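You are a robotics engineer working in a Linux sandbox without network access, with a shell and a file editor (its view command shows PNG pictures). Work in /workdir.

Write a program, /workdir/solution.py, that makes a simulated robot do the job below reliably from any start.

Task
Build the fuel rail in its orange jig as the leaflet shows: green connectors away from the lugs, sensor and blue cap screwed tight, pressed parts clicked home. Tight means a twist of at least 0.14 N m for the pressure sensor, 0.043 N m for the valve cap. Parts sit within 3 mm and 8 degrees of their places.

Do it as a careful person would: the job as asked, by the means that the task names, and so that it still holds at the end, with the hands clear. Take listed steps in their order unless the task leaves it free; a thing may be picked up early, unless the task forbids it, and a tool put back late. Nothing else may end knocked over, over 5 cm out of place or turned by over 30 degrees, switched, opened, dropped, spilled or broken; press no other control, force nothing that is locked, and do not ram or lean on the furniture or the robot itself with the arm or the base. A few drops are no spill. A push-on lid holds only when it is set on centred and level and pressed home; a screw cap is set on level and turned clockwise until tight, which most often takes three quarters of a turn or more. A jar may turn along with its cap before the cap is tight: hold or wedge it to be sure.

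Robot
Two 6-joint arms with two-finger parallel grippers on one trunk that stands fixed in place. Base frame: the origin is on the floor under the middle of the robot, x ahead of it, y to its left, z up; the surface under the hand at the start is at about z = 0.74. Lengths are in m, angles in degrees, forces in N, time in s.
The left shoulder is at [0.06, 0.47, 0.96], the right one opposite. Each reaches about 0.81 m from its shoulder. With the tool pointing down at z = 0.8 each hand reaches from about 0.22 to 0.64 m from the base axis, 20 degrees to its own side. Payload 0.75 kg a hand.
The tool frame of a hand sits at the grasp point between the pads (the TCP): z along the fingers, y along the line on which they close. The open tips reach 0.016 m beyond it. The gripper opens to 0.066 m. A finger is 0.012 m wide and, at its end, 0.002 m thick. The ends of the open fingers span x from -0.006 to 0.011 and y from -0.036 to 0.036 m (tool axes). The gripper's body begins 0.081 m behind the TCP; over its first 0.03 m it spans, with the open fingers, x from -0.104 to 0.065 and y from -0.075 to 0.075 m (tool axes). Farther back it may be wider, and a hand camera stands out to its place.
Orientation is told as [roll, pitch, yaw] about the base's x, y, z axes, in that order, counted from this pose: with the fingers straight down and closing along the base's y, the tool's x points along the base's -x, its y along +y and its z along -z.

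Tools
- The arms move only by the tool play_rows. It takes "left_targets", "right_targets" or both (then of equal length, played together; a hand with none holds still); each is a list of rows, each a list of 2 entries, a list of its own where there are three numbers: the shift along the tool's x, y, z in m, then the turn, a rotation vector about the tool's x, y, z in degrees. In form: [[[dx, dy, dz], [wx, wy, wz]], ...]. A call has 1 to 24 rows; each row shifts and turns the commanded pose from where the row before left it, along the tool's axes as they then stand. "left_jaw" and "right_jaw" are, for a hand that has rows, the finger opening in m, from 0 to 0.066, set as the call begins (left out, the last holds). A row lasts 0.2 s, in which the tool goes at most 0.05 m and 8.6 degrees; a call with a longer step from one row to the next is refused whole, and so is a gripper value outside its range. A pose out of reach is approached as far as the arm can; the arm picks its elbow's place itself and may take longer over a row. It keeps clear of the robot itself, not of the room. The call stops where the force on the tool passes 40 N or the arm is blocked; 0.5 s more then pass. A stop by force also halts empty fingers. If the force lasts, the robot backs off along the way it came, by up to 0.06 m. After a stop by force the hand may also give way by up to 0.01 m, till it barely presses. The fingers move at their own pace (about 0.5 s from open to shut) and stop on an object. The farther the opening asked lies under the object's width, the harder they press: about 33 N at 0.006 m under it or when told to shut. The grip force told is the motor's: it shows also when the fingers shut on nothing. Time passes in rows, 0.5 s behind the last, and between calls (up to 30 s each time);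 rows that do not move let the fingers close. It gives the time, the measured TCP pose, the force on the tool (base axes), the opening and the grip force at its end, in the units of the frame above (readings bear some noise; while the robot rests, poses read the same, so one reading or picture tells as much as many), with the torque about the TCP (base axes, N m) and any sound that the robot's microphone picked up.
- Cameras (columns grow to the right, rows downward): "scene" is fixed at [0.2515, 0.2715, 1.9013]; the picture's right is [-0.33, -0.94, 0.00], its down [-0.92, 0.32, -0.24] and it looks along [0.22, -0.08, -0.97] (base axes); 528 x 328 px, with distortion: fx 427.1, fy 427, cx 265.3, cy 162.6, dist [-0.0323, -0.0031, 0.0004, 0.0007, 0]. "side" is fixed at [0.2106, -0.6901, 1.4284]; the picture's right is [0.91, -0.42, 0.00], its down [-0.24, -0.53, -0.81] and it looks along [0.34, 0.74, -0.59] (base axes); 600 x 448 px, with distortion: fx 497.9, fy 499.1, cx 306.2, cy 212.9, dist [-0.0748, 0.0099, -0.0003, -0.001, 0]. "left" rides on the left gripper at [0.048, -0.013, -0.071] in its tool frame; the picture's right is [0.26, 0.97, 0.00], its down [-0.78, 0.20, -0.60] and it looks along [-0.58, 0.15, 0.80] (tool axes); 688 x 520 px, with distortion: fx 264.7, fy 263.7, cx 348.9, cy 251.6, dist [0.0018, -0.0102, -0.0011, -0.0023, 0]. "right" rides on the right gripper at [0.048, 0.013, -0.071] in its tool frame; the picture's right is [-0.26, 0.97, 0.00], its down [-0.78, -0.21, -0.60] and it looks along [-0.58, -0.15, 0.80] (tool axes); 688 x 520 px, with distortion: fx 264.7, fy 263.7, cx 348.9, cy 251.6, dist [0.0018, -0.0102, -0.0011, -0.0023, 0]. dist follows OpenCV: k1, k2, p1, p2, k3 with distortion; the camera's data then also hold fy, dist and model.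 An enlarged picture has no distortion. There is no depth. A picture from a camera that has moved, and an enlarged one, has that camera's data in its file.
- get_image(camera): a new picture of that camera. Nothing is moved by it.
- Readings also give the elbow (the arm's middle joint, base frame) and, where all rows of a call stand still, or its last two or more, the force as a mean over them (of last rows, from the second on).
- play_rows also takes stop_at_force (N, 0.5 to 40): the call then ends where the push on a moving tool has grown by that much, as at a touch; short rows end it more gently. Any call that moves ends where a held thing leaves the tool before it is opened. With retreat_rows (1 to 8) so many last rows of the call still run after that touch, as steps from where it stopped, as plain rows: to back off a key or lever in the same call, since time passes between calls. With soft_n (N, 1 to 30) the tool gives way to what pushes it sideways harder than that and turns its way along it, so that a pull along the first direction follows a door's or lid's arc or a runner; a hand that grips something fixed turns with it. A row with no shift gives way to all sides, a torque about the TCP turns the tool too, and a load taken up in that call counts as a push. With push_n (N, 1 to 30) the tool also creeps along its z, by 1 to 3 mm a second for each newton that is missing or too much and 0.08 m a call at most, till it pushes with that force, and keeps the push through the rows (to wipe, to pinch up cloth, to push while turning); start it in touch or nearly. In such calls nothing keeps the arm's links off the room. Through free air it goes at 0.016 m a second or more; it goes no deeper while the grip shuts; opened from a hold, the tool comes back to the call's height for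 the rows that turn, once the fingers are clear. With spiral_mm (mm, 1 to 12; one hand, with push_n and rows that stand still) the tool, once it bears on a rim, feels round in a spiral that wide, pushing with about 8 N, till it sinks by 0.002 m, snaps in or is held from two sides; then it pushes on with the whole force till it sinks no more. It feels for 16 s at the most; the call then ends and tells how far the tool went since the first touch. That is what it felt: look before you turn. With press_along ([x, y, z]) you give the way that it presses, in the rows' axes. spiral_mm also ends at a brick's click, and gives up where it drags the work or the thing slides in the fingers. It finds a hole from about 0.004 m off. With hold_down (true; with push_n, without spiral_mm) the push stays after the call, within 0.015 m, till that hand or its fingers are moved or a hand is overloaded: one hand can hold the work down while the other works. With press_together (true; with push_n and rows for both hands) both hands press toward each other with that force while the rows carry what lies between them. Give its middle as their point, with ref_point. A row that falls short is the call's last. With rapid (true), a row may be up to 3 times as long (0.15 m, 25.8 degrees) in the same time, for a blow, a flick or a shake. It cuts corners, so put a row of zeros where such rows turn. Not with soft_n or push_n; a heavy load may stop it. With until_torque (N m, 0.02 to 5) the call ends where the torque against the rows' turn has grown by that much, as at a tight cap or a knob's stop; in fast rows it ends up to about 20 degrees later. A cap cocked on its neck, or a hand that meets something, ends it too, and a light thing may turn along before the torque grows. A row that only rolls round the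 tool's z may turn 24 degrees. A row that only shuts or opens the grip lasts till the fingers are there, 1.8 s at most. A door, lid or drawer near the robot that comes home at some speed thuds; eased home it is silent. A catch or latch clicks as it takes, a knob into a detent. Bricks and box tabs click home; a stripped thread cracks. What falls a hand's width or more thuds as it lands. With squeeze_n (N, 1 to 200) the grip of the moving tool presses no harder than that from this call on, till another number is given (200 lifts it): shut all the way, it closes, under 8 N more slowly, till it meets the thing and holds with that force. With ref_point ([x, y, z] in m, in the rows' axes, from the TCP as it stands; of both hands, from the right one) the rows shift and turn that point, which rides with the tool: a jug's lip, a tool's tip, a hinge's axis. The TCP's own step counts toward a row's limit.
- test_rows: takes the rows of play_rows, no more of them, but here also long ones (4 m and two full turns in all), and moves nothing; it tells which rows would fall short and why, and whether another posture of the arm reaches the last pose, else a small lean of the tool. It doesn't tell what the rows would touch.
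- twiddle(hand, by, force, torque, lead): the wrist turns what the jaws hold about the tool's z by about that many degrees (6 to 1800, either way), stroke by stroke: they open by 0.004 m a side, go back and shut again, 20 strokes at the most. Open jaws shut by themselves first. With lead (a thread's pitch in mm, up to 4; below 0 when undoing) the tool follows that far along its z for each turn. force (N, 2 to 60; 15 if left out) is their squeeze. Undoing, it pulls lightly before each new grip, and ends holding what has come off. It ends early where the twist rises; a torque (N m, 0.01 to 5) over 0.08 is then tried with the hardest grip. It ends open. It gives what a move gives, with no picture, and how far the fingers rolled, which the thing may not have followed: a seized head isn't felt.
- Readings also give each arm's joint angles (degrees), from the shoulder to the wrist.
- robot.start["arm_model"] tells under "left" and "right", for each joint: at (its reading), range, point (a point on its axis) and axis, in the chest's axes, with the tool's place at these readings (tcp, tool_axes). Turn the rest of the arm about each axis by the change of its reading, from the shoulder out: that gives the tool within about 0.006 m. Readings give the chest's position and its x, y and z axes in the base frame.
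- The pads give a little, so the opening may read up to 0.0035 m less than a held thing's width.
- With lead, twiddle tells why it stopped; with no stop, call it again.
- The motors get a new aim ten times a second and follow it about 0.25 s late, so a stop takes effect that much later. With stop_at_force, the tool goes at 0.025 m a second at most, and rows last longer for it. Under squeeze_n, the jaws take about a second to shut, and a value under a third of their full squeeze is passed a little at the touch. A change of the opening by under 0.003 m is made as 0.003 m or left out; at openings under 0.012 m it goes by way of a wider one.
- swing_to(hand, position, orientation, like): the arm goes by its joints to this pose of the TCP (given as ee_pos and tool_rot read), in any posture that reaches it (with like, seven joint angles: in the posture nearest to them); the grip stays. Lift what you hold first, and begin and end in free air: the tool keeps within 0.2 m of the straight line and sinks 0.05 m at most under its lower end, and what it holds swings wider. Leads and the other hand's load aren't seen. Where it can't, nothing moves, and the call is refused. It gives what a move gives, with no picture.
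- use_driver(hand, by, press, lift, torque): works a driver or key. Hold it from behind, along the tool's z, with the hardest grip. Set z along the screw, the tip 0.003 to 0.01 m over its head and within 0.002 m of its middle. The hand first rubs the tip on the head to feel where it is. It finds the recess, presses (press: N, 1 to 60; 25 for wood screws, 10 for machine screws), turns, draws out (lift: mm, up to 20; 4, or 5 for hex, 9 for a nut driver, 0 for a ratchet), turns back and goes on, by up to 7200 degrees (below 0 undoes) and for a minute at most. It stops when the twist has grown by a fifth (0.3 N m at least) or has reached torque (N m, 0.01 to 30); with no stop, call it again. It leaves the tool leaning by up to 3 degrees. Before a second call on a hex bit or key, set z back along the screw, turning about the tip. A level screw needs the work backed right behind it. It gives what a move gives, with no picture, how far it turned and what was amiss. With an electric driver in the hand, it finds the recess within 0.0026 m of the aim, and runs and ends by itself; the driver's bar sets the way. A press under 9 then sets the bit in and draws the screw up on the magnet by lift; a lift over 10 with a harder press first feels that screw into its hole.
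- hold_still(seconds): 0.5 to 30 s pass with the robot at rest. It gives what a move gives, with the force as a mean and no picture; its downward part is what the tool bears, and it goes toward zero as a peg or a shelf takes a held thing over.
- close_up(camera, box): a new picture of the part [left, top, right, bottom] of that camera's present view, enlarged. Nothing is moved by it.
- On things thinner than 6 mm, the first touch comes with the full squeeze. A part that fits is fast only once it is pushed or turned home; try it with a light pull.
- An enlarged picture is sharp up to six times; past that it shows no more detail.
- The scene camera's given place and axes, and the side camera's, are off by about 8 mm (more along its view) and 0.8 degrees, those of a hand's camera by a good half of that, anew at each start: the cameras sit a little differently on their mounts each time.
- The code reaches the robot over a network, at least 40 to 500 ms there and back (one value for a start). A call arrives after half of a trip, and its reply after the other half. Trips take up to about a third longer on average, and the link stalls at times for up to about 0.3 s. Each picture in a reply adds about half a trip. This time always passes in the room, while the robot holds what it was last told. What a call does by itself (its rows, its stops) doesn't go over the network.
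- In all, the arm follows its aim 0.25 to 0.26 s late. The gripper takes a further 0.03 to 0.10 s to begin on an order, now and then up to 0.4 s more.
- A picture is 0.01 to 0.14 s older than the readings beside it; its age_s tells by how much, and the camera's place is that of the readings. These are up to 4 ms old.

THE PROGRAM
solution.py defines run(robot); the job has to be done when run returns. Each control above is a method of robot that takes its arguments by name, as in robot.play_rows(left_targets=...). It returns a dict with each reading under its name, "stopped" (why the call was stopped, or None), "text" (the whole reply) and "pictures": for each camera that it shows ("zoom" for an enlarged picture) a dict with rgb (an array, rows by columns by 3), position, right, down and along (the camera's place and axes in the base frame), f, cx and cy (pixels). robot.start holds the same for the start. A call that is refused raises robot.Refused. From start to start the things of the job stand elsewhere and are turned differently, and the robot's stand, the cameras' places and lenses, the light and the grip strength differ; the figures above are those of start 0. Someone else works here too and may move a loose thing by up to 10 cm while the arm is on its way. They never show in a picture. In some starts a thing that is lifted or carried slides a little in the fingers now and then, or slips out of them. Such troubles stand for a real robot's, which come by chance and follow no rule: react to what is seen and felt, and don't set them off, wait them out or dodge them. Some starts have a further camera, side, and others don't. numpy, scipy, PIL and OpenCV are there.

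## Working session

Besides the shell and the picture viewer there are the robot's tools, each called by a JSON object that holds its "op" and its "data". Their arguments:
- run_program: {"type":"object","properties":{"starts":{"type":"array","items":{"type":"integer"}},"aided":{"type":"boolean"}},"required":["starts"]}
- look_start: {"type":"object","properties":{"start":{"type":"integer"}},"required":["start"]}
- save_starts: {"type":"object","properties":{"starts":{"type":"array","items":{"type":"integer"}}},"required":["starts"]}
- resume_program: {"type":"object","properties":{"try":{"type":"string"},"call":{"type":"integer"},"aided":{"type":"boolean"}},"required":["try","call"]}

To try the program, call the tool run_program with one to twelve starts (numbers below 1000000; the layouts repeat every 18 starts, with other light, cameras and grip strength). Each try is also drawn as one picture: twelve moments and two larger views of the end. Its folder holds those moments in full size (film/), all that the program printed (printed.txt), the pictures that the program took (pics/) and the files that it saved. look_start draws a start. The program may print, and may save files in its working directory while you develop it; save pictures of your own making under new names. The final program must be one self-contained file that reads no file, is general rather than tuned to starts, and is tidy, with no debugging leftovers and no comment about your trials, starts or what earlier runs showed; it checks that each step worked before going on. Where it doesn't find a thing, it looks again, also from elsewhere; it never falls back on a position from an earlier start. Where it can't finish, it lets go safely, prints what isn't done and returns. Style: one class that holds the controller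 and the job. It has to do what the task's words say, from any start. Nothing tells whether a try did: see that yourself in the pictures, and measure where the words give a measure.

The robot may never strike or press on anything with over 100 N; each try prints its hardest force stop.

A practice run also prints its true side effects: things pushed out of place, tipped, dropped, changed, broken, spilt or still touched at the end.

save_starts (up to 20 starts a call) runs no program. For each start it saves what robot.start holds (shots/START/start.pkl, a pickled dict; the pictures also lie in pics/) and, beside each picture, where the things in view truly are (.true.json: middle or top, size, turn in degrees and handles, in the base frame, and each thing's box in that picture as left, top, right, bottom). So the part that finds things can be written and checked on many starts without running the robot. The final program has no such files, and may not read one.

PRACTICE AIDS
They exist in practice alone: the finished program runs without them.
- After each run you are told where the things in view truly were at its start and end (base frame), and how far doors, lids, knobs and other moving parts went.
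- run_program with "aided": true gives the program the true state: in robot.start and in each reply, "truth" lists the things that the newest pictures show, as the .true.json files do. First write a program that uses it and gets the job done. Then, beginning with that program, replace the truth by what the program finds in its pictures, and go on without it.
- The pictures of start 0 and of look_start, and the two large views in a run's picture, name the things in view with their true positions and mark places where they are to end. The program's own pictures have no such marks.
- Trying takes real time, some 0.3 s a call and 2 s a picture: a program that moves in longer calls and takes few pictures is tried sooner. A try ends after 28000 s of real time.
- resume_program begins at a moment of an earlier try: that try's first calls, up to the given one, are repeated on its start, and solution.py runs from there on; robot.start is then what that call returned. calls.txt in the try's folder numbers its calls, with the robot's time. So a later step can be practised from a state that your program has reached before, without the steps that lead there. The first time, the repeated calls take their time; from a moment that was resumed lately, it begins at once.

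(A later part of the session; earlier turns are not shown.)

{"op": "run_program", "data": {"starts": [108,109,116,117,118,119,120,121,122,123,124,125]}}

```text
start 108: the program ran to its end; ended at 1979 s after 921 calls; force stops 0; side effects: none; picture: runs/059_start108/film.png
truly, at the start (base frame, m): fuel rail middle [0.651, 0.078, 0.769], turned -92.0 degrees; cushion ring middle [0.419, 0.633, 0.745], turned -69.0 degrees; nozzle cap middle [0.299, 0.193, 0.749], turned 174.0 degrees; cushion ring middle [0.304, 0.501, 0.745], turned -59.0 degrees; nozzle cap middle [0.716, 0.389, 0.749], turned -104.0 degrees; cushion ring middle [0.407, 0.38, 0.745], turned 162.0 degrees; nozzle cap middle [0.467, 0.475, 0.749], turned -146.0 degrees; cushion ring middle [0.359, 0.268, 0.745], turned 109.0 degrees; nozzle cap middle [0.678, 0.458, 0.749], turned 116.0 degrees; fuel injector middle [0.4, 0.185, 0.748], turned 147.0 degrees; fuel injector middle [0.495, 0.054, 0.756], turned 116.0 degrees; fuel injector middle [0.598, 0.461, 0.748], turned 35.0 degrees; fuel injector middle [0.419, 0.126, 0.748], turned -84.0 degrees; pressure sensor middle [0.621, -0.342, 0.752], turned -95.0 degrees; pulse damper middle [0.577, 0.14, 0.756], turned -104.0 degrees; mounting bush middle [0.612, -0.294, 0.749], turned -178.0 degrees
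truly, at the end (base frame, m): fuel rail middle [0.518, 0.1, 0.795], turned -90.0 degrees; cushion ring middle [0.506, 0.24, 0.847], turned -109.0 degrees; nozzle cap middle [0.505, 0.147, 0.861], turned -112.0 degrees; cushion ring middle [0.505, -0.039, 0.847], turned 178.0 degrees; nozzle cap middle [0.505, -0.039, 0.861], turned -150.0 degrees; cushion ring middle [0.505, 0.054, 0.847], turned -154.0 degrees; nozzle cap middle [0.505, 0.24, 0.861], turned -160.0 degrees; cushion ring middle [0.505, 0.147, 0.847], turned 166.0 degrees; nozzle cap middle [0.505, 0.054, 0.861], turned 56.0 degrees; fuel injector middle [0.495, 0.054, 0.826], turned -91.0 degrees; fuel injector middle [0.496, 0.24, 0.826], turned -90.0 degrees; fuel injector middle [0.495, 0.147, 0.826], turned -90.0 degrees; fuel injector middle [0.495, -0.039, 0.826], turned -91.0 degrees; pressure sensor middle [0.505, 0.1, 0.808], turned -180.0 degrees; pulse damper middle [0.505, 0.007, 0.801], turned -75.0 degrees; mounting bush middle [0.531, 0.007, 0.779], turned -136.0 degrees
The fuel rail is built.

start 109: the program ran to its end; ended at 2045 s after 972 calls; force stops 0; side effects: none; picture: runs/059_start109/film.png
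truly, at the start (base frame, m): fuel rail middle [0.61, -0.099, 0.769], turned -85.0 degrees; cushion ring middle [0.706, 0.337, 0.745], turned 21.0 degrees; nozzle cap middle [0.316, 0.298, 0.749], turned 48.0 degrees; cushion ring middle [0.346, 0.007, 0.745], turned -109.0 degrees; nozzle cap middle [0.442, 0.09, 0.749], turned 139.0 degrees; cushion ring middle [0.473, 0.275, 0.745], turned -174.0 degrees; nozzle cap middle [0.379, 0.223, 0.749], turned -84.0 degrees; cushion ring middle [0.601, 0.365, 0.745], turned -126.0 degrees; nozzle cap middle [0.578, 0.132, 0.749], turned 121.0 degrees; fuel injector middle [0.669, 0.139, 0.748], turned 49.0 degrees; fuel injector middle [0.652, 0.227, 0.751], turned 93.0 degrees; fuel injector middle [0.463, 0.396, 0.748], turned 53.0 degrees; fuel injector middle [0.615, 0.357, 0.756], turned -25.0 degrees; pressure sensor middle [0.456, -0.051, 0.755], turned 135.0 degrees; pulse damper middle [0.386, -0.077, 0.756], turned 119.0 degrees; mounting bush middle [0.468, -0.105, 0.757], turned -45.0 degrees
truly, at the end (base frame, m): fuel rail middle [0.518, -0.101, 0.795], turned -90.0 degrees; cushion ring middle [0.505, -0.24, 0.847], turned -63.0 degrees; nozzle cap middle [0.505, -0.147, 0.861], turned -56.0 degrees; cushion ring middle [0.505, -0.054, 0.847], turned -135.0 degrees; nozzle cap middle [0.504, -0.24, 0.861], turned 110.0 degrees; cushion ring middle [0.505, -0.147, 0.847], turned 92.0 degrees; nozzle cap middle [0.504, -0.054, 0.861], turned -126.0 degrees; cushion ring middle [0.505, 0.039, 0.847], turned -172.0 degrees; nozzle cap middle [0.505, 0.038, 0.861], turned 107.0 degrees; fuel injector middle [0.495, -0.147, 0.826], turned -90.0 degrees; fuel injector middle [0.495, -0.24, 0.826], turned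 -89.0 degrees; fuel injector middle [0.495, 0.039, 0.826], turned -89.0 degrees; fuel injector middle [0.495, -0.054, 0.826], turned -89.0 degrees; pressure sensor middle [0.505, -0.101, 0.808], turned 30.0 degrees; pulse damper middle [0.505, -0.194, 0.801], turned 119.0 degrees; mounting bush middle [0.531, -0.008, 0.779], turned 126.0 degrees
The fuel rail is built.

start 116: the program ran to its end; ended at 1884 s after 929 calls; force stops 0; side effects: none; picture: runs/059_start116/film.png
truly, at the start (base frame, m): fuel rail middle [0.588, 0.05, 0.769], turned -90.0 degrees; cushion ring middle [0.35, 0.344, 0.745], turned -51.0 degrees; nozzle cap middle [0.551, 0.533, 0.749], turned -102.0 degrees; cushion ring middle [0.348, 0.504, 0.745], turned -22.0 degrees; nozzle cap middle [0.531, 0.123, 0.749], turned 22.0 degrees; cushion ring middle [0.77, 0.387, 0.745], turned 81.0 degrees; nozzle cap middle [0.571, 0.389, 0.749], turned -117.0 degrees; cushion ring middle [0.71, 0.283, 0.745], turned -121.0 degrees; nozzle cap middle [0.671, 0.36, 0.749], turned 66.0 degrees; fuel injector middle [0.355, 0.25, 0.748], turned 154.0 degrees; fuel injector middle [0.515, 0.0, 0.756], turned 2.0 degrees; fuel injector middle [0.354, 0.443, 0.748], turned 3.0 degrees; fuel injector middle [0.625, 0.263, 0.748], turned -13.0 degrees; pressure sensor middle [0.329, -0.043, 0.752], turned 166.0 degrees; pulse damper middle [0.359, -0.168, 0.756], turned -88.0 degrees; mounting bush middle [0.448, -0.076, 0.757], turned -134.0 degrees
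truly, at the end (base frame, m): fuel rail middle [0.468, 0.051, 0.795], turned -90.0 degrees; cushion ring middle [0.455, 0.19, 0.847], turned -75.0 degrees; nozzle cap middle [0.455, 0.19, 0.861], turned -102.0 degrees; cushion ring middle [0.454, 0.097, 0.847], turned -119.0 degrees; nozzle cap middle [0.454, -0.089, 0.861], turned -10.0 degrees; cushion ring middle [0.455, -0.089, 0.847], turned 33.0 degrees; nozzle cap middle [0.454, 0.098, 0.861], turned 169.0 degrees; cushion ring middle [0.455, 0.004, 0.847], turned -135.0 degrees; nozzle cap middle [0.455, 0.004, 0.861], turned 35.0 degrees; fuel injector middle [0.445, 0.004, 0.826], turned -90.0 degrees; fuel injector middle [0.445, 0.19, 0.826], turned -90.0 degrees; fuel injector middle [0.445, 0.097, 0.826], turned -90.0 degrees; fuel injector middle [0.445, -0.089, 0.826], turned -90.0 degrees; pressure sensor middle [0.455, 0.051, 0.808], turned -180.0 degrees; pulse damper middle [0.455, -0.042, 0.801], turned -87.0 degrees; mounting bush middle [0.481, 0.144, 0.779], turned -146.0 degrees
The fuel rail is built.

start 117: the program ran to its end; ended at 1917 s after 990 calls; force stops 0; side effects: none; picture: runs/059_start117/film.png
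truly, at the start (base frame, m): fuel rail middle [0.628, 0.07, 0.769], turned -100.0 degrees; cushion ring middle [0.374, 0.533, 0.745], turned -67.0 degrees; nozzle cap middle [0.329, 0.337, 0.749], turned -116.0 degrees; cushion ring middle [0.758, 0.55, 0.745], turned -1.0 degrees; nozzle cap middle [0.305, 0.3, 0.749], turned 164.0 degrees; cushion ring middle [0.681, 0.596, 0.745], turned -180.0 degrees; nozzle cap middle [0.326, 0.412, 0.749], turned 170.0 degrees; cushion ring middle [0.34, 0.16, 0.745], turned 161.0 degrees; nozzle cap middle [0.414, 0.34, 0.749], turned 99.0 degrees; fuel injector middle [0.683, 0.338, 0.748], turned -60.0 degrees; fuel injector middle [0.488, 0.155, 0.756], turned 73.0 degrees; fuel injector middle [0.713, 0.477, 0.748], turned -40.0 degrees; fuel injector middle [0.296, 0.46, 0.748], turned 165.0 degrees; pressure sensor middle [0.522, -0.029, 0.76], turned 95.0 degrees; pulse damper middle [0.603, -0.147, 0.756], turned -161.0 degrees; mounting bush middle [0.708, -0.196, 0.749], turned 57.0 degrees
truly, at the end (base frame, m): fuel rail middle [0.518, 0.101, 0.795], turned -90.0 degrees; cushion ring middle [0.505, 0.24, 0.847], turned -57.0 degrees; nozzle cap middle [0.504, 0.147, 0.861], turned -56.0 degrees; cushion ring middle [0.505, -0.039, 0.847], turned -103.0 degrees; nozzle cap middle [0.505, 0.054, 0.861], turned -136.0 degrees; cushion ring middle [0.505, 0.054, 0.847], turned 122.0 degrees; nozzle cap middle [0.504, -0.039, 0.861], turned 66.0 degrees; cushion ring middle [0.504, 0.147, 0.847], turned -150.0 degrees; nozzle cap middle [0.505, 0.24, 0.861], turned 115.0 degrees; fuel injector middle [0.495, 0.147, 0.826], turned -90.0 degrees; fuel injector middle [0.495, 0.24, 0.826], turned -89.0 degrees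; fuel injector middle [0.495, 0.054, 0.826], turned -90.0 degrees; fuel injector middle [0.495, -0.039, 0.826], turned -92.0 degrees; pressure sensor middle [0.505, 0.101, 0.808], turned 180.0 degrees; pulse damper middle [0.505, 0.008, 0.801], turned -18.0 degrees; mounting bush middle [0.531, 0.008, 0.779], turned 157.0 degrees
The fuel rail is built.

start 118: the program ran to its end; ended at 2607 s after 1111 calls; force stops 0; side effects: none; picture: runs/059_start118/film.png
truly, at the start (base frame, m): fuel rail middle [0.652, -0.174, 0.769], turned 91.0 degrees; cushion ring middle [0.504, 0.037, 0.745], turned -158.0 degrees; nozzle cap middle [0.623, 0.048, 0.749], turned 44.0 degrees; cushion ring middle [0.353, 0.13, 0.745], turned -41.0 degrees; nozzle cap middle [0.547, 0.052, 0.749], turned 83.0 degrees; cushion ring middle [0.488, 0.156, 0.745], turned -31.0 degrees; nozzle cap middle [0.604, 0.207, 0.749], turned 102.0 degrees; cushion ring middle [0.562, 0.175, 0.745], turned -149.0 degrees; nozzle cap middle [0.51, 0.2, 0.749], turned 151.0 degrees; fuel injector middle [0.721, 0.273, 0.748], turned 28.0 degrees; fuel injector middle [0.474, -0.139, 0.756], turned -150.0 degrees; fuel injector middle [0.406, -0.001, 0.748], turned -52.0 degrees; fuel injector middle [0.324, 0.137, 0.753], turned 123.0 degrees; pressure sensor middle [0.513, -0.329, 0.76], turned 81.0 degrees; pulse damper middle [0.52, -0.263, 0.764], turned -66.0 degrees; mounting bush middle [0.606, -0.332, 0.749], turned 97.0 degrees
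truly, at the end (base frame, m): fuel rail middle [0.518, -0.2, 0.795], turned -90.0 degrees; cushion ring middle [0.505, -0.34, 0.847], turned 173.0 degrees; nozzle cap middle [0.504, -0.34, 0.861], turned 14.0 degrees; cushion ring middle [0.505, -0.061, 0.847], turned -64.0 degrees; nozzle cap middle [0.504, -0.247, 0.861], turned 68.0 degrees; cushion ring middle [0.505, -0.154, 0.847], turned -93.0 degrees; nozzle cap middle [0.505, -0.154, 0.861], turned -3.0 degrees; cushion ring middle [0.504, -0.247, 0.847], turned 153.0 degrees; nozzle cap middle [0.505, -0.061, 0.861], turned 92.0 degrees; fuel injector middle [0.495, -0.34, 0.826], turned -90.0 degrees; fuel injector middle [0.495, -0.061, 0.826], turned -90.0 degrees; fuel injector middle [0.495, -0.154, 0.826], turned -90.0 degrees; fuel injector middle [0.495, -0.247, 0.826], turned -91.0 degrees; pressure sensor middle [0.505, -0.2, 0.808], turned 75.0 degrees; pulse damper middle [0.505, -0.293, 0.801], turned 66.0 degrees; mounting bush middle [0.531, -0.107, 0.779], turned 51.0 degrees
The fuel rail is built.

start 119: the program ran to its end; ended at 1773 s after 913 calls; force stops 0; side effects: none; picture: runs/059_start119/film.png
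truly, at the start (base frame, m): fuel rail middle [0.602, 0.027, 0.769], turned -84.0 degrees; cushion ring middle [0.596, 0.443, 0.745], turned -53.0 degrees; nozzle cap middle [0.482, 0.544, 0.749], turned -52.0 degrees; cushion ring middle [0.683, 0.382, 0.745], turned 48.0 degrees; nozzle cap middle [0.602, 0.292, 0.749], turned -56.0 degrees; cushion ring middle [0.35, 0.167, 0.745], turned 157.0 degrees; nozzle cap middle [0.259, 0.295, 0.749], turned -12.0 degrees; cushion ring middle [0.667, 0.46, 0.745], turned 8.0 degrees; nozzle cap middle [0.359, 0.396, 0.749], turned 179.0 degrees; fuel injector middle [0.495, 0.248, 0.756], turned 0.0 degrees; fuel injector middle [0.329, 0.287, 0.748], turned 119.0 degrees; fuel injector middle [0.446, 0.402, 0.748], turned 94.0 degrees; fuel injector middle [0.711, 0.377, 0.754], turned -10.0 degrees; pressure sensor middle [0.441, -0.191, 0.752], turned 38.0 degrees; pulse damper middle [0.633, -0.272, 0.756], turned -61.0 degrees; mounting bush middle [0.52, -0.189, 0.749], turned -1.0 degrees
truly, at the end (base frame, m): fuel rail middle [0.468, 0.051, 0.795], turned -90.0 degrees; cushion ring middle [0.456, 0.097, 0.847], turned -87.0 degrees; nozzle cap middle [0.455, 0.19, 0.861], turned -82.0 degrees; cushion ring middle [0.454, -0.088, 0.847], turned -93.0 degrees; nozzle cap middle [0.455, 0.004, 0.861], turned -87.0 degrees; cushion ring middle [0.455, 0.19, 0.847], turned 180.0 degrees; nozzle cap middle [0.454, -0.089, 0.861], turned -71.0 degrees; cushion ring middle [0.455, 0.004, 0.847], turned -39.0 degrees; nozzle cap middle [0.455, 0.097, 0.861], turned -151.0 degrees; fuel injector middle [0.445, 0.004, 0.826], turned -90.0 degrees; fuel injector middle [0.446, 0.19, 0.826], turned -90.0 degrees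; fuel injector middle [0.446, 0.097, 0.826], turned -90.0 degrees; fuel injector middle [0.445, -0.089, 0.826], turned -90.0 degrees; pressure sensor middle [0.455, 0.051, 0.808], turned -59.0 degrees; pulse damper middle [0.455, -0.042, 0.801], turned -15.0 degrees; mounting bush middle [0.481, -0.042, 0.779], turned 167.0 degrees
The fuel rail is built.

start 120: the program ran to its end; ended at 2461 s after 1060 calls; force stops 1, the hardest at 40 N; side effects: none; picture: runs/059_start120/film.png
truly, at the start (base frame, m): fuel rail middle [0.604, -0.041, 0.769], turned -89.0 degrees; cushion ring middle [0.587, 0.258, 0.745], turned 170.0 degrees; nozzle cap middle [0.452, 0.23, 0.749], turned -80.0 degrees; cushion ring middle [0.69, 0.294, 0.745], turned 36.0 degrees; nozzle cap middle [0.553, 0.092, 0.749], turned -19.0 degrees; cushion ring middle [0.403, 0.02, 0.745], turned 127.0 degrees; nozzle cap middle [0.651, 0.192, 0.749], turned -110.0 degrees; cushion ring middle [0.257, 0.033, 0.745], turned -80.0 degrees; nozzle cap middle [0.321, 0.355, 0.749], turned 42.0 degrees; fuel injector middle [0.454, 0.31, 0.748], turned -120.0 degrees; fuel injector middle [0.377, 0.211, 0.749], turned 146.0 degrees; fuel injector middle [0.538, 0.046, 0.748], turned 169.0 degrees; fuel injector middle [0.46, 0.127, 0.753], turned 80.0 degrees; pressure sensor middle [0.498, -0.134, 0.76], turned 26.0 degrees; pulse damper middle [0.418, -0.461, 0.756], turned -67.0 degrees; mounting bush middle [0.588, -0.446, 0.749], turned 79.0 degrees
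truly, at the end (base frame, m): fuel rail middle [0.468, -0.101, 0.795], turned -90.0 degrees; cushion ring middle [0.455, 0.039, 0.847], turned 135.0 degrees; nozzle cap middle [0.455, 0.039, 0.861], turned -35.0 degrees; cushion ring middle [0.455, -0.147, 0.847], turned -27.0 degrees; nozzle cap middle [0.455, -0.147, 0.861], turned -68.0 degrees; cushion ring middle [0.454, -0.24, 0.847], turned 68.0 degrees; nozzle cap middle [0.455, -0.24, 0.861], turned -168.0 degrees; cushion ring middle [0.455, -0.054, 0.847], turned -147.0 degrees; nozzle cap middle [0.454, -0.054, 0.861], turned 16.0 degrees; fuel injector middle [0.445, 0.039, 0.826], turned -90.0 degrees; fuel injector middle [0.445, -0.054, 0.826], turned -91.0 degrees; fuel injector middle [0.445, -0.24, 0.826], turned -90.0 degrees; fuel injector middle [0.445, -0.147, 0.826], turned -90.0 degrees; pressure sensor middle [0.455, -0.101, 0.808], turned 36.0 degrees; pulse damper middle [0.455, -0.194, 0.801], turned -36.0 degrees; mounting bush middle [0.481, -0.194, 0.779], turned 169.0 degrees
The fuel rail is built.

start 121: the program ran to its end; ended at 2227 s after 1034 calls; force stops 1, the hardest at 40 N; side effects: none; picture: runs/059_start121/film.png
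truly, at the start (base frame, m): fuel rail middle [0.581, -0.111, 0.769], turned 80.0 degrees; cushion ring middle [0.556, 0.353, 0.745], turned 108.0 degrees; nozzle cap middle [0.329, 0.05, 0.749], turned 34.0 degrees; cushion ring middle [0.462, 0.193, 0.745], turned -94.0 degrees; nozzle cap middle [0.603, 0.271, 0.749], turned 86.0 degrees; cushion ring middle [0.356, 0.194, 0.745], turned -29.0 degrees; nozzle cap middle [0.53, 0.179, 0.749], turned 140.0 degrees; cushion ring middle [0.479, 0.256, 0.745], turned 130.0 degrees; nozzle cap middle [0.635, 0.182, 0.749], turned -46.0 degrees; fuel injector middle [0.39, -0.031, 0.75], turned -154.0 degrees; fuel injector middle [0.464, 0.196, 0.758], turned 94.0 degrees; fuel injector middle [0.31, 0.233, 0.748], turned 33.0 degrees; fuel injector middle [0.383, 0.334, 0.748], turned 115.0 degrees; pressure sensor middle [0.559, -0.557, 0.752], turned 66.0 degrees; pulse damper middle [0.494, -0.591, 0.756], turned 129.0 degrees; mounting bush middle [0.451, -0.479, 0.749], turned 2.0 degrees
truly, at the end (base frame, m): fuel rail middle [0.468, -0.151, 0.795], turned -90.0 degrees; cushion ring middle [0.455, -0.197, 0.847], turned 92.0 degrees; nozzle cap middle [0.455, -0.011, 0.861], turned 34.0 degrees; cushion ring middle [0.454, -0.104, 0.847], turned -137.0 degrees; nozzle cap middle [0.454, -0.197, 0.861], turned 25.0 degrees; cushion ring middle [0.455, -0.011, 0.847], turned 12.0 degrees; nozzle cap middle [0.454, -0.104, 0.861], turned 94.0 degrees; cushion ring middle [0.455, -0.29, 0.847], turned 91.0 degrees; nozzle cap middle [0.454, -0.29, 0.861], turned -123.0 degrees; fuel injector middle [0.445, -0.29, 0.826], turned -90.0 degrees; fuel injector middle [0.445, -0.104, 0.826], turned -90.0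 degrees; fuel injector middle [0.445, -0.197, 0.826], turned -90.0 degrees; fuel injector middle [0.445, -0.011, 0.826], turned -90.0 degrees; pressure sensor middle [0.455, -0.151, 0.808], turned -105.0 degrees; pulse damper middle [0.455, -0.244, 0.801], turned 129.0 degrees; mounting bush middle [0.481, -0.244, 0.779], turned -169.0 degrees
The fuel rail is built.

start 122: the program ran to its end; ended at 1951 s after 984 calls; force stops 0; side effects: none; picture: runs/059_start122/film.png
truly, at the start (base frame, m): fuel rail middle [0.638, -0.203, 0.769], turned -94.0 degrees; cushion ring middle [0.384, 0.18, 0.745], turned -18.0 degrees; nozzle cap middle [0.481, 0.243, 0.749], turned 131.0 degrees; cushion ring middle [0.624, 0.169, 0.745], turned -86.0 degrees; nozzle cap middle [0.601, 0.322, 0.749], turned 91.0 degrees; cushion ring middle [0.522, 0.034, 0.745], turned -59.0 degrees; nozzle cap middle [0.254, -0.096, 0.749], turned 140.0 degrees; cushion ring middle [0.55, 0.208, 0.745], turned -138.0 degrees; nozzle cap middle [0.331, -0.047, 0.749], turned 87.0 degrees; fuel injector middle [0.405, -0.078, 0.748], turned -82.0 degrees; fuel injector middle [0.391, -0.23, 0.748], turned -62.0 degrees; fuel injector middle [0.725, 0.227, 0.748], turned -143.0 degrees; fuel injector middle [0.534, -0.059, 0.756], turned -163.0 degrees; pressure sensor middle [0.49, -0.592, 0.752], turned -24.0 degrees; pulse damper middle [0.662, -0.436, 0.756], turned -94.0 degrees; mounting bush middle [0.44, -0.572, 0.749], turned 24.0 degrees
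truly, at the end (base frame, m): fuel rail middle [0.518, -0.201, 0.795], turned -90.0 degrees; cushion ring middle [0.504, -0.154, 0.847], turned -125.0 degrees; nozzle cap middle [0.504, -0.248, 0.861], turned 130.0 degrees; cushion ring middle [0.504, -0.247, 0.847], turned -150.0 degrees; nozzle cap middle [0.504, -0.34, 0.861], turned 76.0 degrees; cushion ring middle [0.504, -0.34, 0.847], turned -78.0 degrees; nozzle cap middle [0.505, -0.155, 0.861], turned 80.0 degrees; cushion ring middle [0.505, -0.061, 0.847], turned 153.0 degrees; nozzle cap middle [0.505, -0.061, 0.861], turned 57.0 degrees; fuel injector middle [0.495, -0.154, 0.826], turned -90.0 degrees; fuel injector middle [0.495, -0.247, 0.826], turned -89.0 degrees; fuel injector middle [0.495, -0.34, 0.826], turned -90.0 degrees; fuel injector middle [0.495, -0.061, 0.826], turned -91.0 degrees; pressure sensor middle [0.505, -0.201, 0.808], turned 79.0 degrees; pulse damper middle [0.505, -0.294, 0.801], turned -49.0 degrees; mounting bush middle [0.531, -0.108, 0.779], turned 154.0 degrees
The fuel rail is built.

start 123: the program ran to its end; ended at 1972 s after 924 calls; force stops 0; side effects: none; picture: runs/059_start123/film.png
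truly, at the start (base frame, m): fuel rail middle [0.617, 0.099, 0.769], turned -89.0 degrees; cushion ring middle [0.293, 0.447, 0.745], turned -150.0 degrees; nozzle cap middle [0.599, 0.48, 0.749], turned 71.0 degrees; cushion ring middle [0.503, 0.539, 0.745], turned -99.0 degrees; nozzle cap middle [0.594, 0.334, 0.749], turned -24.0 degrees; cushion ring middle [0.587, 0.594, 0.745], turned -10.0 degrees; nozzle cap middle [0.306, 0.491, 0.749], turned -63.0 degrees; cushion ring middle [0.692, 0.559, 0.745], turned -36.0 degrees; nozzle cap middle [0.316, 0.349, 0.749], turned 14.0 degrees; fuel injector middle [0.43, 0.348, 0.756], turned -21.0 degrees; fuel injector middle [0.516, 0.348, 0.755], turned -17.0 degrees; fuel injector middle [0.677, 0.517, 0.748], turned -60.0 degrees; fuel injector middle [0.517, 0.199, 0.755], turned 3.0 degrees; pressure sensor middle [0.375, -0.124, 0.752], turned 149.0 degrees; pulse damper middle [0.657, -0.217, 0.756], turned -116.0 degrees; mounting bush middle [0.416, 0.158, 0.757], turned 56.0 degrees
truly, at the end (base frame, m): fuel rail middle [0.468, 0.15, 0.795], turned -90.0 degrees; cushion ring middle [0.455, 0.103, 0.847], turned -148.0 degrees; nozzle cap middle [0.455, 0.103, 0.861], turned 69.0 degrees; cushion ring middle [0.455, 0.196, 0.847], turned -117.0 degrees; nozzle cap middle [0.454, 0.289, 0.861], turned -23.0 degrees; cushion ring middle [0.455, 0.289, 0.847], turned -14.0 degrees; nozzle cap middle [0.455, 0.01, 0.861], turned 102.0 degrees; cushion ring middle [0.455, 0.01, 0.847], turned -95.0 degrees; nozzle cap middle [0.455, 0.196, 0.861], turned 44.0 degrees; fuel injector middle [0.445, 0.196, 0.826], turned -90.0 degrees; fuel injector middle [0.445, 0.289, 0.826], turned -90.0 degrees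; fuel injector middle [0.445, 0.103, 0.826], turned -90.0 degrees; fuel injector middle [0.446, 0.01, 0.826], turned -89.0 degrees; pressure sensor middle [0.455, 0.15, 0.808], turned -40.0 degrees; pulse damper middle [0.455, 0.057, 0.801], turned 64.0 degrees; mounting bush middle [0.481, 0.057, 0.779], turned -57.0 degrees
The fuel rail is built.

start 124: the program ran to its end; ended at 2130 s after 1058 calls; force stops 0; side effects: none; picture: runs/059_start124/film.png
truly, at the start (base frame, m): fuel rail middle [0.608, -0.188, 0.769], turned -88.0 degrees; cushion ring middle [0.668, 0.199, 0.745], turned -151.0 degrees; nozzle cap middle [0.551, 0.028, 0.749], turned -4.0 degrees; cushion ring middle [0.375, 0.163, 0.745], turned 105.0 degrees; nozzle cap middle [0.288, 0.213, 0.749], turned 156.0 degrees; cushion ring middle [0.53, -0.104, 0.745], turned 89.0 degrees; nozzle cap middle [0.433, 0.033, 0.749], turned 140.0 degrees; cushion ring middle [0.437, 0.173, 0.745], turned -125.0 degrees; nozzle cap middle [0.408, -0.033, 0.749], turned 18.0 degrees; fuel injector middle [0.688, 0.107, 0.748], turned -15.0 degrees; fuel injector middle [0.613, 0.154, 0.748], turned 103.0 degrees; fuel injector middle [0.496, -0.229, 0.756], turned -80.0 degrees; fuel injector middle [0.356, -0.143, 0.748], turned -178.0 degrees; pressure sensor middle [0.572, -0.556, 0.752], turned -16.0 degrees; pulse damper middle [0.631, -0.576, 0.756], turned 58.0 degrees; mounting bush middle [0.555, -0.442, 0.749], turned -11.0 degrees
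truly, at the end (base frame, m): fuel rail middle [0.468, -0.2, 0.795], turned -90.0 degrees; cushion ring middle [0.455, -0.061, 0.847], turned 27.0 degrees; nozzle cap middle [0.455, -0.247, 0.861], turned -37.0 degrees; cushion ring middle [0.454, -0.247, 0.847], turned 60.0 degrees; nozzle cap middle [0.454, -0.061, 0.861], turned 125.0 degrees; cushion ring middle [0.455, -0.154, 0.847], turned 28.0 degrees; nozzle cap middle [0.455, -0.154, 0.861], turned 124.0 degrees; cushion ring middle [0.455, -0.34, 0.847], turned 177.0 degrees; nozzle cap middle [0.455, -0.34, 0.861], turned 17.0 degrees; fuel injector middle [0.445, -0.34, 0.826], turned -90.0 degrees; fuel injector middle [0.445, -0.247, 0.826], turned -90.0 degrees; fuel injector middle [0.445, -0.061, 0.826], turned -90.0 degrees; fuel injector middle [0.445, -0.154, 0.826], turned -91.0 degrees; pressure sensor middle [0.455, -0.2, 0.808], turned -59.0 degrees; pulse damper middle [0.455, -0.293, 0.801], turned 148.0 degrees; mounting bush middle [0.481, -0.107, 0.779], turned -166.0 degrees
The fuel rail is built.

start 125: the program ran to its end; ended at 2260 s after 993 calls; force stops 0; side effects: none; picture: runs/059_start125/film.png
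truly, at the start (base frame, m): fuel rail middle [0.577, -0.203, 0.769], turned -90.0 degrees; cushion ring middle [0.685, 0.115, 0.745], turned 50.0 degrees; nozzle cap middle [0.26, 0.094, 0.749], turned -35.0 degrees; cushion ring middle [0.63, 0.05, 0.745], turned 94.0 degrees; nozzle cap middle [0.617, 0.093, 0.749], turned 5.0 degrees; cushion ring middle [0.306, -0.116, 0.745], turned 105.0 degrees; nozzle cap middle [0.337, 0.234, 0.749], turned 55.0 degrees; cushion ring middle [0.574, 0.348, 0.745], turned 130.0 degrees; nozzle cap middle [0.294, 0.267, 0.749], turned 42.0 degrees; fuel injector middle [0.637, 0.183, 0.751], turned 96.0 degrees; fuel injector middle [0.626, 0.38, 0.748], turned -8.0 degrees; fuel injector middle [0.519, 0.03, 0.756], turned 54.0 degrees; fuel injector middle [0.531, 0.271, 0.748], turned 104.0 degrees; pressure sensor middle [0.591, -0.499, 0.752], turned -72.0 degrees; pulse damper middle [0.407, -0.303, 0.756], turned -140.0 degrees; mounting bush middle [0.473, -0.573, 0.749], turned 139.0 degrees
truly, at the end (base frame, m): fuel rail middle [0.468, -0.151, 0.795], turned -90.0 degrees; cushion ring middle [0.455, -0.289, 0.847], turned -12.0 degrees; nozzle cap middle [0.454, -0.012, 0.861], turned -66.0 degrees; cushion ring middle [0.454, -0.197, 0.847], turned 30.0 degrees; nozzle cap middle [0.455, -0.104, 0.861], turned -55.0 degrees; cushion ring middle [0.455, -0.011, 0.847], turned 117.0 degrees; nozzle cap middle [0.454, -0.197, 0.861], turned 54.0 degrees; cushion ring middle [0.455, -0.104, 0.847], turned 60.0 degrees; nozzle cap middle [0.455, -0.29, 0.861], turned 58.0 degrees; fuel injector middle [0.445, -0.29, 0.826], turned -90.0 degrees; fuel injector middle [0.445, -0.011, 0.826], turned -91.0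 degrees; fuel injector middle [0.445, -0.197, 0.826], turned -90.0 degrees; fuel injector middle [0.445, -0.104, 0.826], turned -90.0 degrees; pressure sensor middle [0.455, -0.151, 0.808], turned 107.0 degrees; pulse damper middle [0.455, -0.244, 0.801], turned -104.0 degrees; mounting bush middle [0.481, -0.058, 0.779], turned 158.0 degrees
The fuel rail is built.
```

```bash
cd /workdir; for d in runs/059_*; do echo -n "$d: "; grep -E "checkpoint|Traceback|Error|stopped" $d/log.txt | awk '{printf "%s %s %s| ", $1,substr($5,1,3),($6=="FAILED"||$7=="FAILED")?"FAILED":""}' | sed 's/ |/|/g'; echo; done
```

```text
runs/059_start108: #109 sur| #151 rai| #177 inl| #203 dam| #294 val| #388 sen| #431 bus| #480 bus| #516 inj| #568 inj| #619 inj| #671 inj| #702 rin| #725 rin| #765 rin| #803 rin| #830 noz| #854 noz| #881 noz| #920 noz| 
runs/059_start109: #114 sur| #142 rai| #168 inl| #195 dam| #295 val| #404 sen| #460 bus| #514 bus| #567 inj| #606 inj| #640 inj| #694 inj| #717 rin| #743 rin| #783 rin| #831 rin| #855 noz| #894 noz| #934 noz| #971 noz| 
runs/059_start116: #117 sur| #172 rai| #196 inl| #220 dam| #310 val| #416 sen| #454 bus| #506 bus| #557 inj| #605 inj| #641 inj| #677 inj| #705 rin| #729 rin| #774 rin| #817 rin| #840 noz| #861 noz| #885 noz| #928 noz| 
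runs/059_start117: #106 sur| #171 rai| #196 inl| #230 dam| #309 val| #417 sen| #455 bus| #565 bus| #612 inj| #659 inj| #707 inj| #713 row| #768 inj| #792 rin| #816 rin| #845 rin| #884 rin| #907 noz| #928 noz| #951 noz| #987 noz| 
runs/059_start118: #112 sur| #188 rai| #211 inl| #274 dam| #412 val| #519 sen| #571 bus| #634 bus| #672 inj| #717 inj| #753 inj| #793 inj| #838 rin| #878 rin| #917 rin| #957 rin| #998 noz| #1032 noz| #1070 noz| #1110 noz| 
runs/059_start119: #104 sur| #138 rai| #161 inl| #191 dam| #276 val| #379 sen| #430 bus| #487 bus| #546 inj| #597 inj| #630 inj| #683 inj| #713 rin| #738 rin| #761 rin| #797 rin| #822 noz| #848 noz| #873 noz| #912 noz| 
runs/059_start120: #115 sur| #137 row| #174 rai| #198 inl| #222 dam| #326 val| #356 row| #470 sen| #512 bus| #567 bus| #628 inj| #670 inj| #714 inj| #767 inj| #790 rin| #816 rin| #865 rin| #909 rin| #930 noz| #973 noz| #1016 noz| #1058 noz| 
runs/059_start121: #118 sur| #171 sur| #212 rai| #239 inl| #264 dam| #320 han| #324 row| #339 val| #463 sen| #518 bus| #575 bus| #611 inj| #649 inj| #687 inj| #740 inj| #762 rin| #808 rin| #851 rin| #891 rin| #916 noz| #956 noz| #996 noz| #1033 noz| 
runs/059_start122: #110 sur| #179 rai| #204 inl| #230 dam| #301 val| #409 sen| #460 bus| #515 bus| #553 inj| #589 inj| #642 inj| #697 inj| #738 rin| #777 rin| #823 rin| #865 rin| #887 noz| #910 noz| #947 noz| #983 noz| 
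runs/059_start123: #116 sur| #146 rai| #170 inl| #210 dam| #286 row| #301 val| #391 sen| #426 bus| #465 bus| #515 inj| #562 inj| #585 row| #631 inj| #639 row| #698 inj| #726 rin| #751 rin| #791 rin| #821 rin| #846 noz| #872 noz| #899 noz| #922 noz| 
runs/059_start124: #113 sur| #163 rai| #199 inl| #229 dam| #294 val| #302 row| #468 sen| #515 bus| #569 bus| #605 inj| #614 row| #673 inj| #709 inj| #767 inj| #792 rin| #821 rin| #860 rin| #904 rin| #946 noz| #983 noz| #1022 noz| #1057 noz| 
runs/059_start125: #117 sur| #140 rai| #167 inl| #226 dam| #303 val| #415 sen| #464 bus| #514 bus| #553 inj| #590 inj| #643 inj| #692 inj| #718 rin| #763 rin| #806 rin| #866 rin| #891 noz| #913 noz| #953 noz| #992 noz| 
```

```bash
cd /workdir; cp -r src src_bak9; for d in runs/059_*; do echo "== $d"; grep -E "  screw" $d/log.txt | cut -c1-260; grep -E "FAILED|LOST|REFIT|PRESS|STAND UP|stopped|LOWER|heard: [^s]|missing \['|SHOVE " $d/log.txt | cut -c1-150; done; ls runs/059_start118 | grep -v "^f0\|^f1\|state"; ls runs/059_start118/film
```

```text
== runs/059_start108
#290 t=672 cpu=138   screw True 0.06 0.01 0.02 -0.02 0.08 0.08 0.09 0.03 0.04 0.24 0.23 [ 0.3 -0.4 -1.2]
#384 t=909 cpu=143   screw True 0.05 -0.02 -0.02 -0.02 0.03 0.03 0.01 -0.02 0.03 -0.01 0.01 0.05 -0.03 0.20 0.16 0.22 0.23 0.33 [ 1.  -0.4  1.2]
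#207 t=461 cpu=119 LOST valve cap
#465 t=1075 cpu=151 PRESS bush [-0.2 -0.1 57. ] [ 0.1 -0.1  1.2]
#752 t=1644 cpu=187 PRESS ring [-6.  -5.4 56.4] [ 0.3  0.6 15.3]
== runs/059_start109
#291 t=600 cpu=120   screw True -0.10 -0.05 -0.05 -0.02 -0.07 -0.09 -0.02 -0.00 -0.06 -0.06 -0.07 0.01 -0.03 -0.06 -0.02 0.14 0.15 0.20 0.16 [ 0.2 -0.2  0.8]
#400 t=864 cpu=125   screw True 0.02 -0.01 0.02 0.02 0.03 0.02 0.07 0.02 0.01 0.01 0.08 0.05 0.07 0.22 0.19 0.20 0.21 0.18 0.18 0.10 -0.15 -0.05 -0.08 0.10 0.24 0.30 [ 0.6 -0.7 -0.6]
#197 t=398 cpu=114 LOST valve cap
== runs/059_start116
#306 t=663 cpu=128   screw True 0.05 0.09 0.09 -0.01 -0.02 0.08 0.02 0.06 0.02 0.18 0.20 0.24 0.14 [1.9 0.6 1. ]
#412 t=899 cpu=132   screw True -0.01 -0.02 0.02 -0.01 -0.01 0.03 0.06 0.04 0.05 0.02 0.03 -0.02 0.01 0.00 0.11 0.16 0.11 0.16 0.26 0.22 0.31 [0.9 1.  0.8]
== runs/059_start117
#305 t=637 cpu=117   screw True 0.05 0.07 0.10 0.02 0.09 0.07 0.08 0.08 0.09 0.19 0.21 [-0.9 -0.1 -0.4]
#413 t=875 cpu=123   screw True 0.02 0.01 -0.01 0.02 0.02 0.05 -0.00 0.05 0.05 0.05 -0.01 -0.01 0.01 0.13 0.16 0.18 0.17 0.21 0.25 0.33 [1.2 0.7 1.5]
#464 t=962 cpu=130 SHOVE bush [286.2 208.3   9.1] room inf
#472 t=982 cpu=136 LOST bush
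#540 t=1119 cpu=159 STAND UP [-18.9   0.2  53.8] [ 2.5 -0.3  4.3]
#549 t=1143 cpu=160 PRESS bush [ 0.1  0.  57. ] [-0.  -0.2  1.1]
   #713 play_rows: stopped in row 6 (left hand): the held thing left the tool; the commanded pose is now the measured one
#716 t=1455 cpu=186 LOST injector
== runs/059_start118
#368 t=872 cpu=170   screw False -0.03 0.06 -0.00 0.01 0.02 -0.05 -0.01 -0.02 -0.04 0.03 0.03 0.03 0.27 0.08 -0.00 0.23 [-1.3 -0.3  0.1]
#408 t=966 cpu=172   screw True 0.29 0.05 -0.03 0.03 0.25 0.28 0.14 0.23 [0.1 0.7 1.8]
#515 t=1247 cpu=183   screw True 0.08 0.04 -0.01 0.01 0.04 0.07 0.04 0.09 0.12 0.03 0.08 0.30 0.23 0.26 0.05 0.01 -0.04 0.29 0.74 [ 0.3 -0.1  0.3]
#218 t=507 cpu=142   close_on right w 32.0 end 0 lean 0 open 40.8 FAILED q [39. 35. 87. -0. 59. -5.]
#220 t=510 cpu=144 LOST damper
#372 t=876 cpu=171 REFIT valve cap
#415 t=983 cpu=179 LOST sensor
== runs/059_start119
#272 t=556 cpu=120   screw True 0.03 0.03 -0.02 0.03 0.05 0.04 0.07 0.03 0.01 0.34 0.37 [ 2.3 -2.9  0. ]
#375 t=785 cpu=125   screw True 0.05 -0.00 -0.03 0.01 0.07 0.12 0.05 0.08 0.03 0.05 0.06 0.28 0.22 0.17 -0.09 -0.14 -0.04 0.26 0.66 [ 2.2 -0.4  1.9]
#388 t=809 cpu=127   close_on right w 9.8 end 1 lean -90 open 19.0 FAILED q [30. 52. 57.  0. 72. 35.]
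#433 t=891 cpu=132 LOST bush
== runs/059_start120
#322 t=748 cpu=128   screw True -0.09 -0.02 -0.02 -0.06 -0.10 -0.09 -0.10 -0.08 -0.03 -0.04 -0.06 -0.11 -0.07 -0.05 -0.06 -0.02 -0.08 0.04 0.06 0.06 0.04 0.06 0.07 [0.1 0.8 2. ]
#466 t=1122 cpu=157   screw True 0.05 0.05 0.04 0.05 0.00 0.07 0.03 0.01 0.04 -0.00 0.03 0.21 0.19 0.23 0.35 [-0.7  0.1  1. ]
   #137 play_rows: stopped in row 10 (right hand): the force on the tool passed its limit at 40 N (the readings are from after the stop); the commande
#342 t=803 cpu=149 LOST sensor
   #356 play_rows: stopped in row 6 (left hand): the held thing left the tool; the commanded pose is now the measured one
#359 t=841 cpu=152 LOST sensor
== runs/059_start121
#335 t=716 cpu=136   screw True 0.03 0.06 0.06 -0.00 0.03 -0.01 0.01 0.02 0.03 0.26 0.07 0.28 0.26 [-1.4  0.2  1.4]
#459 t=1019 cpu=161   screw True 0.11 0.01 0.03 0.02 0.01 -0.00 -0.01 0.05 -0.00 0.01 0.02 0.25 0.24 0.22 0.01 -0.08 -0.02 0.31 [0.9 0.2 0.4]
#118 t=222 cpu=79 surveyed; missing ['ring', 'nozzle cap'] rss 508 105
   #320 swing_to: stopped (right hand): the held thing left the tool; the commanded pose is now the measured one
   #324 play_rows: stopped in row 21 (right hand): the force on the tool passed its limit at 40 N (the readings are from after the stop); the commande
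#356 t=770 cpu=156 LOST sensor
== runs/059_start122
#297 t=594 cpu=123   screw True -0.00 -0.02 0.05 -0.03 0.00 0.00 0.03 0.03 -0.00 -0.03 0.15 0.14 0.14 [-0.7  0.2  2.8]
#405 t=852 cpu=146   screw True 0.04 0.01 -0.02 0.04 0.04 0.07 0.03 0.03 0.02 0.12 0.08 0.21 0.17 0.01 0.27 0.31 [-0.5 -0.2  0.4]
#120 t=231 cpu=83 SHOVE injector [-106.5   50.1   16.4] room inf
#128 t=256 cpu=92 LOST injector
== runs/059_start123
#297 t=690 cpu=151   screw True 0.04 -0.04 -0.01 0.01 0.08 0.04 -0.02 0.03 0.05 0.22 0.03 0.20 0.23 [ 3.1 -3.1  0.5]
#387 t=918 cpu=156   screw True 0.05 0.05 0.01 0.01 0.05 0.07 0.15 0.04 0.09 0.09 0.07 0.20 0.21 0.35 [ 0.8 -0.2  1.4]
   #286 play_rows: stopped in row 22 (left hand): the held thing left the tool; the commanded pose is now the measured one
   #585 play_rows: stopped in row 6 (right hand): the held thing left the tool; the commanded pose is now the measured one
#588 t=1350 cpu=190 LOST injector
   #639 play_rows: stopped in row 6 (left hand): the held thing left the tool; the commanded pose is now the measured one
#642 t=1457 cpu=196 LOST injector
== runs/059_start124
#290 t=553 cpu=128   screw True 0.02 -0.02 0.03 -0.02 -0.05 -0.02 0.04 0.01 -0.06 0.25 0.19 [-0.4  0.9 -0.6]
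#425 t=874 cpu=152   screw False -0.06 -0.02 0.05 -0.05 0.09 0.07 0.08 0.09 0.04 0.05 0.01 0.14 0.06 0.14 0.10 0.15 [0.3 0.8 0.9]
#464 t=944 cpu=154   screw True 0.19 0.02 -0.03 0.06 0.24 0.19 0.23 0.38 [-0.3  0.2  0.3]
#165 t=316 cpu=114 LOST inlet cap
   #302 play_rows: stopped in row 6 (right hand): the held thing left the tool; the commanded pose is now the measured one
#305 t=581 cpu=136 LOST sensor
#429 t=878 cpu=152 REFIT sensor
   #614 play_rows: stopped in row 6 (left hand): the held thing left the tool; the commanded pose is now the measured one
#617 t=1244 cpu=183 LOST injector
== runs/059_start125
#299 t=676 cpu=129   screw True -0.01 0.01 -0.01 0.01 -0.03 -0.02 0.01 0.00 0.03 0.03 0.22 0.21 0.23 0.17 [0.2 0.8 2.3]
#411 t=973 cpu=144   screw True -0.01 0.02 0.02 0.03 0.01 -0.01 0.08 0.02 0.02 0.05 0.03 0.25 0.25 0.30 0.22 0.33 [ 0.1 -0.2  0.8]
calls.txt
drives.pkl
film
film.png
log.txt
pics
printed.txt
solution.py
tape.pkl
00_0s.png
01_56s.png
02_132s.png
03_220s.png
04_381s.png
05_594s.png
06_903s.png
07_1115s.png
08_1380s.png
09_1701s.png
10_2207s.png
11_2607s.png
```

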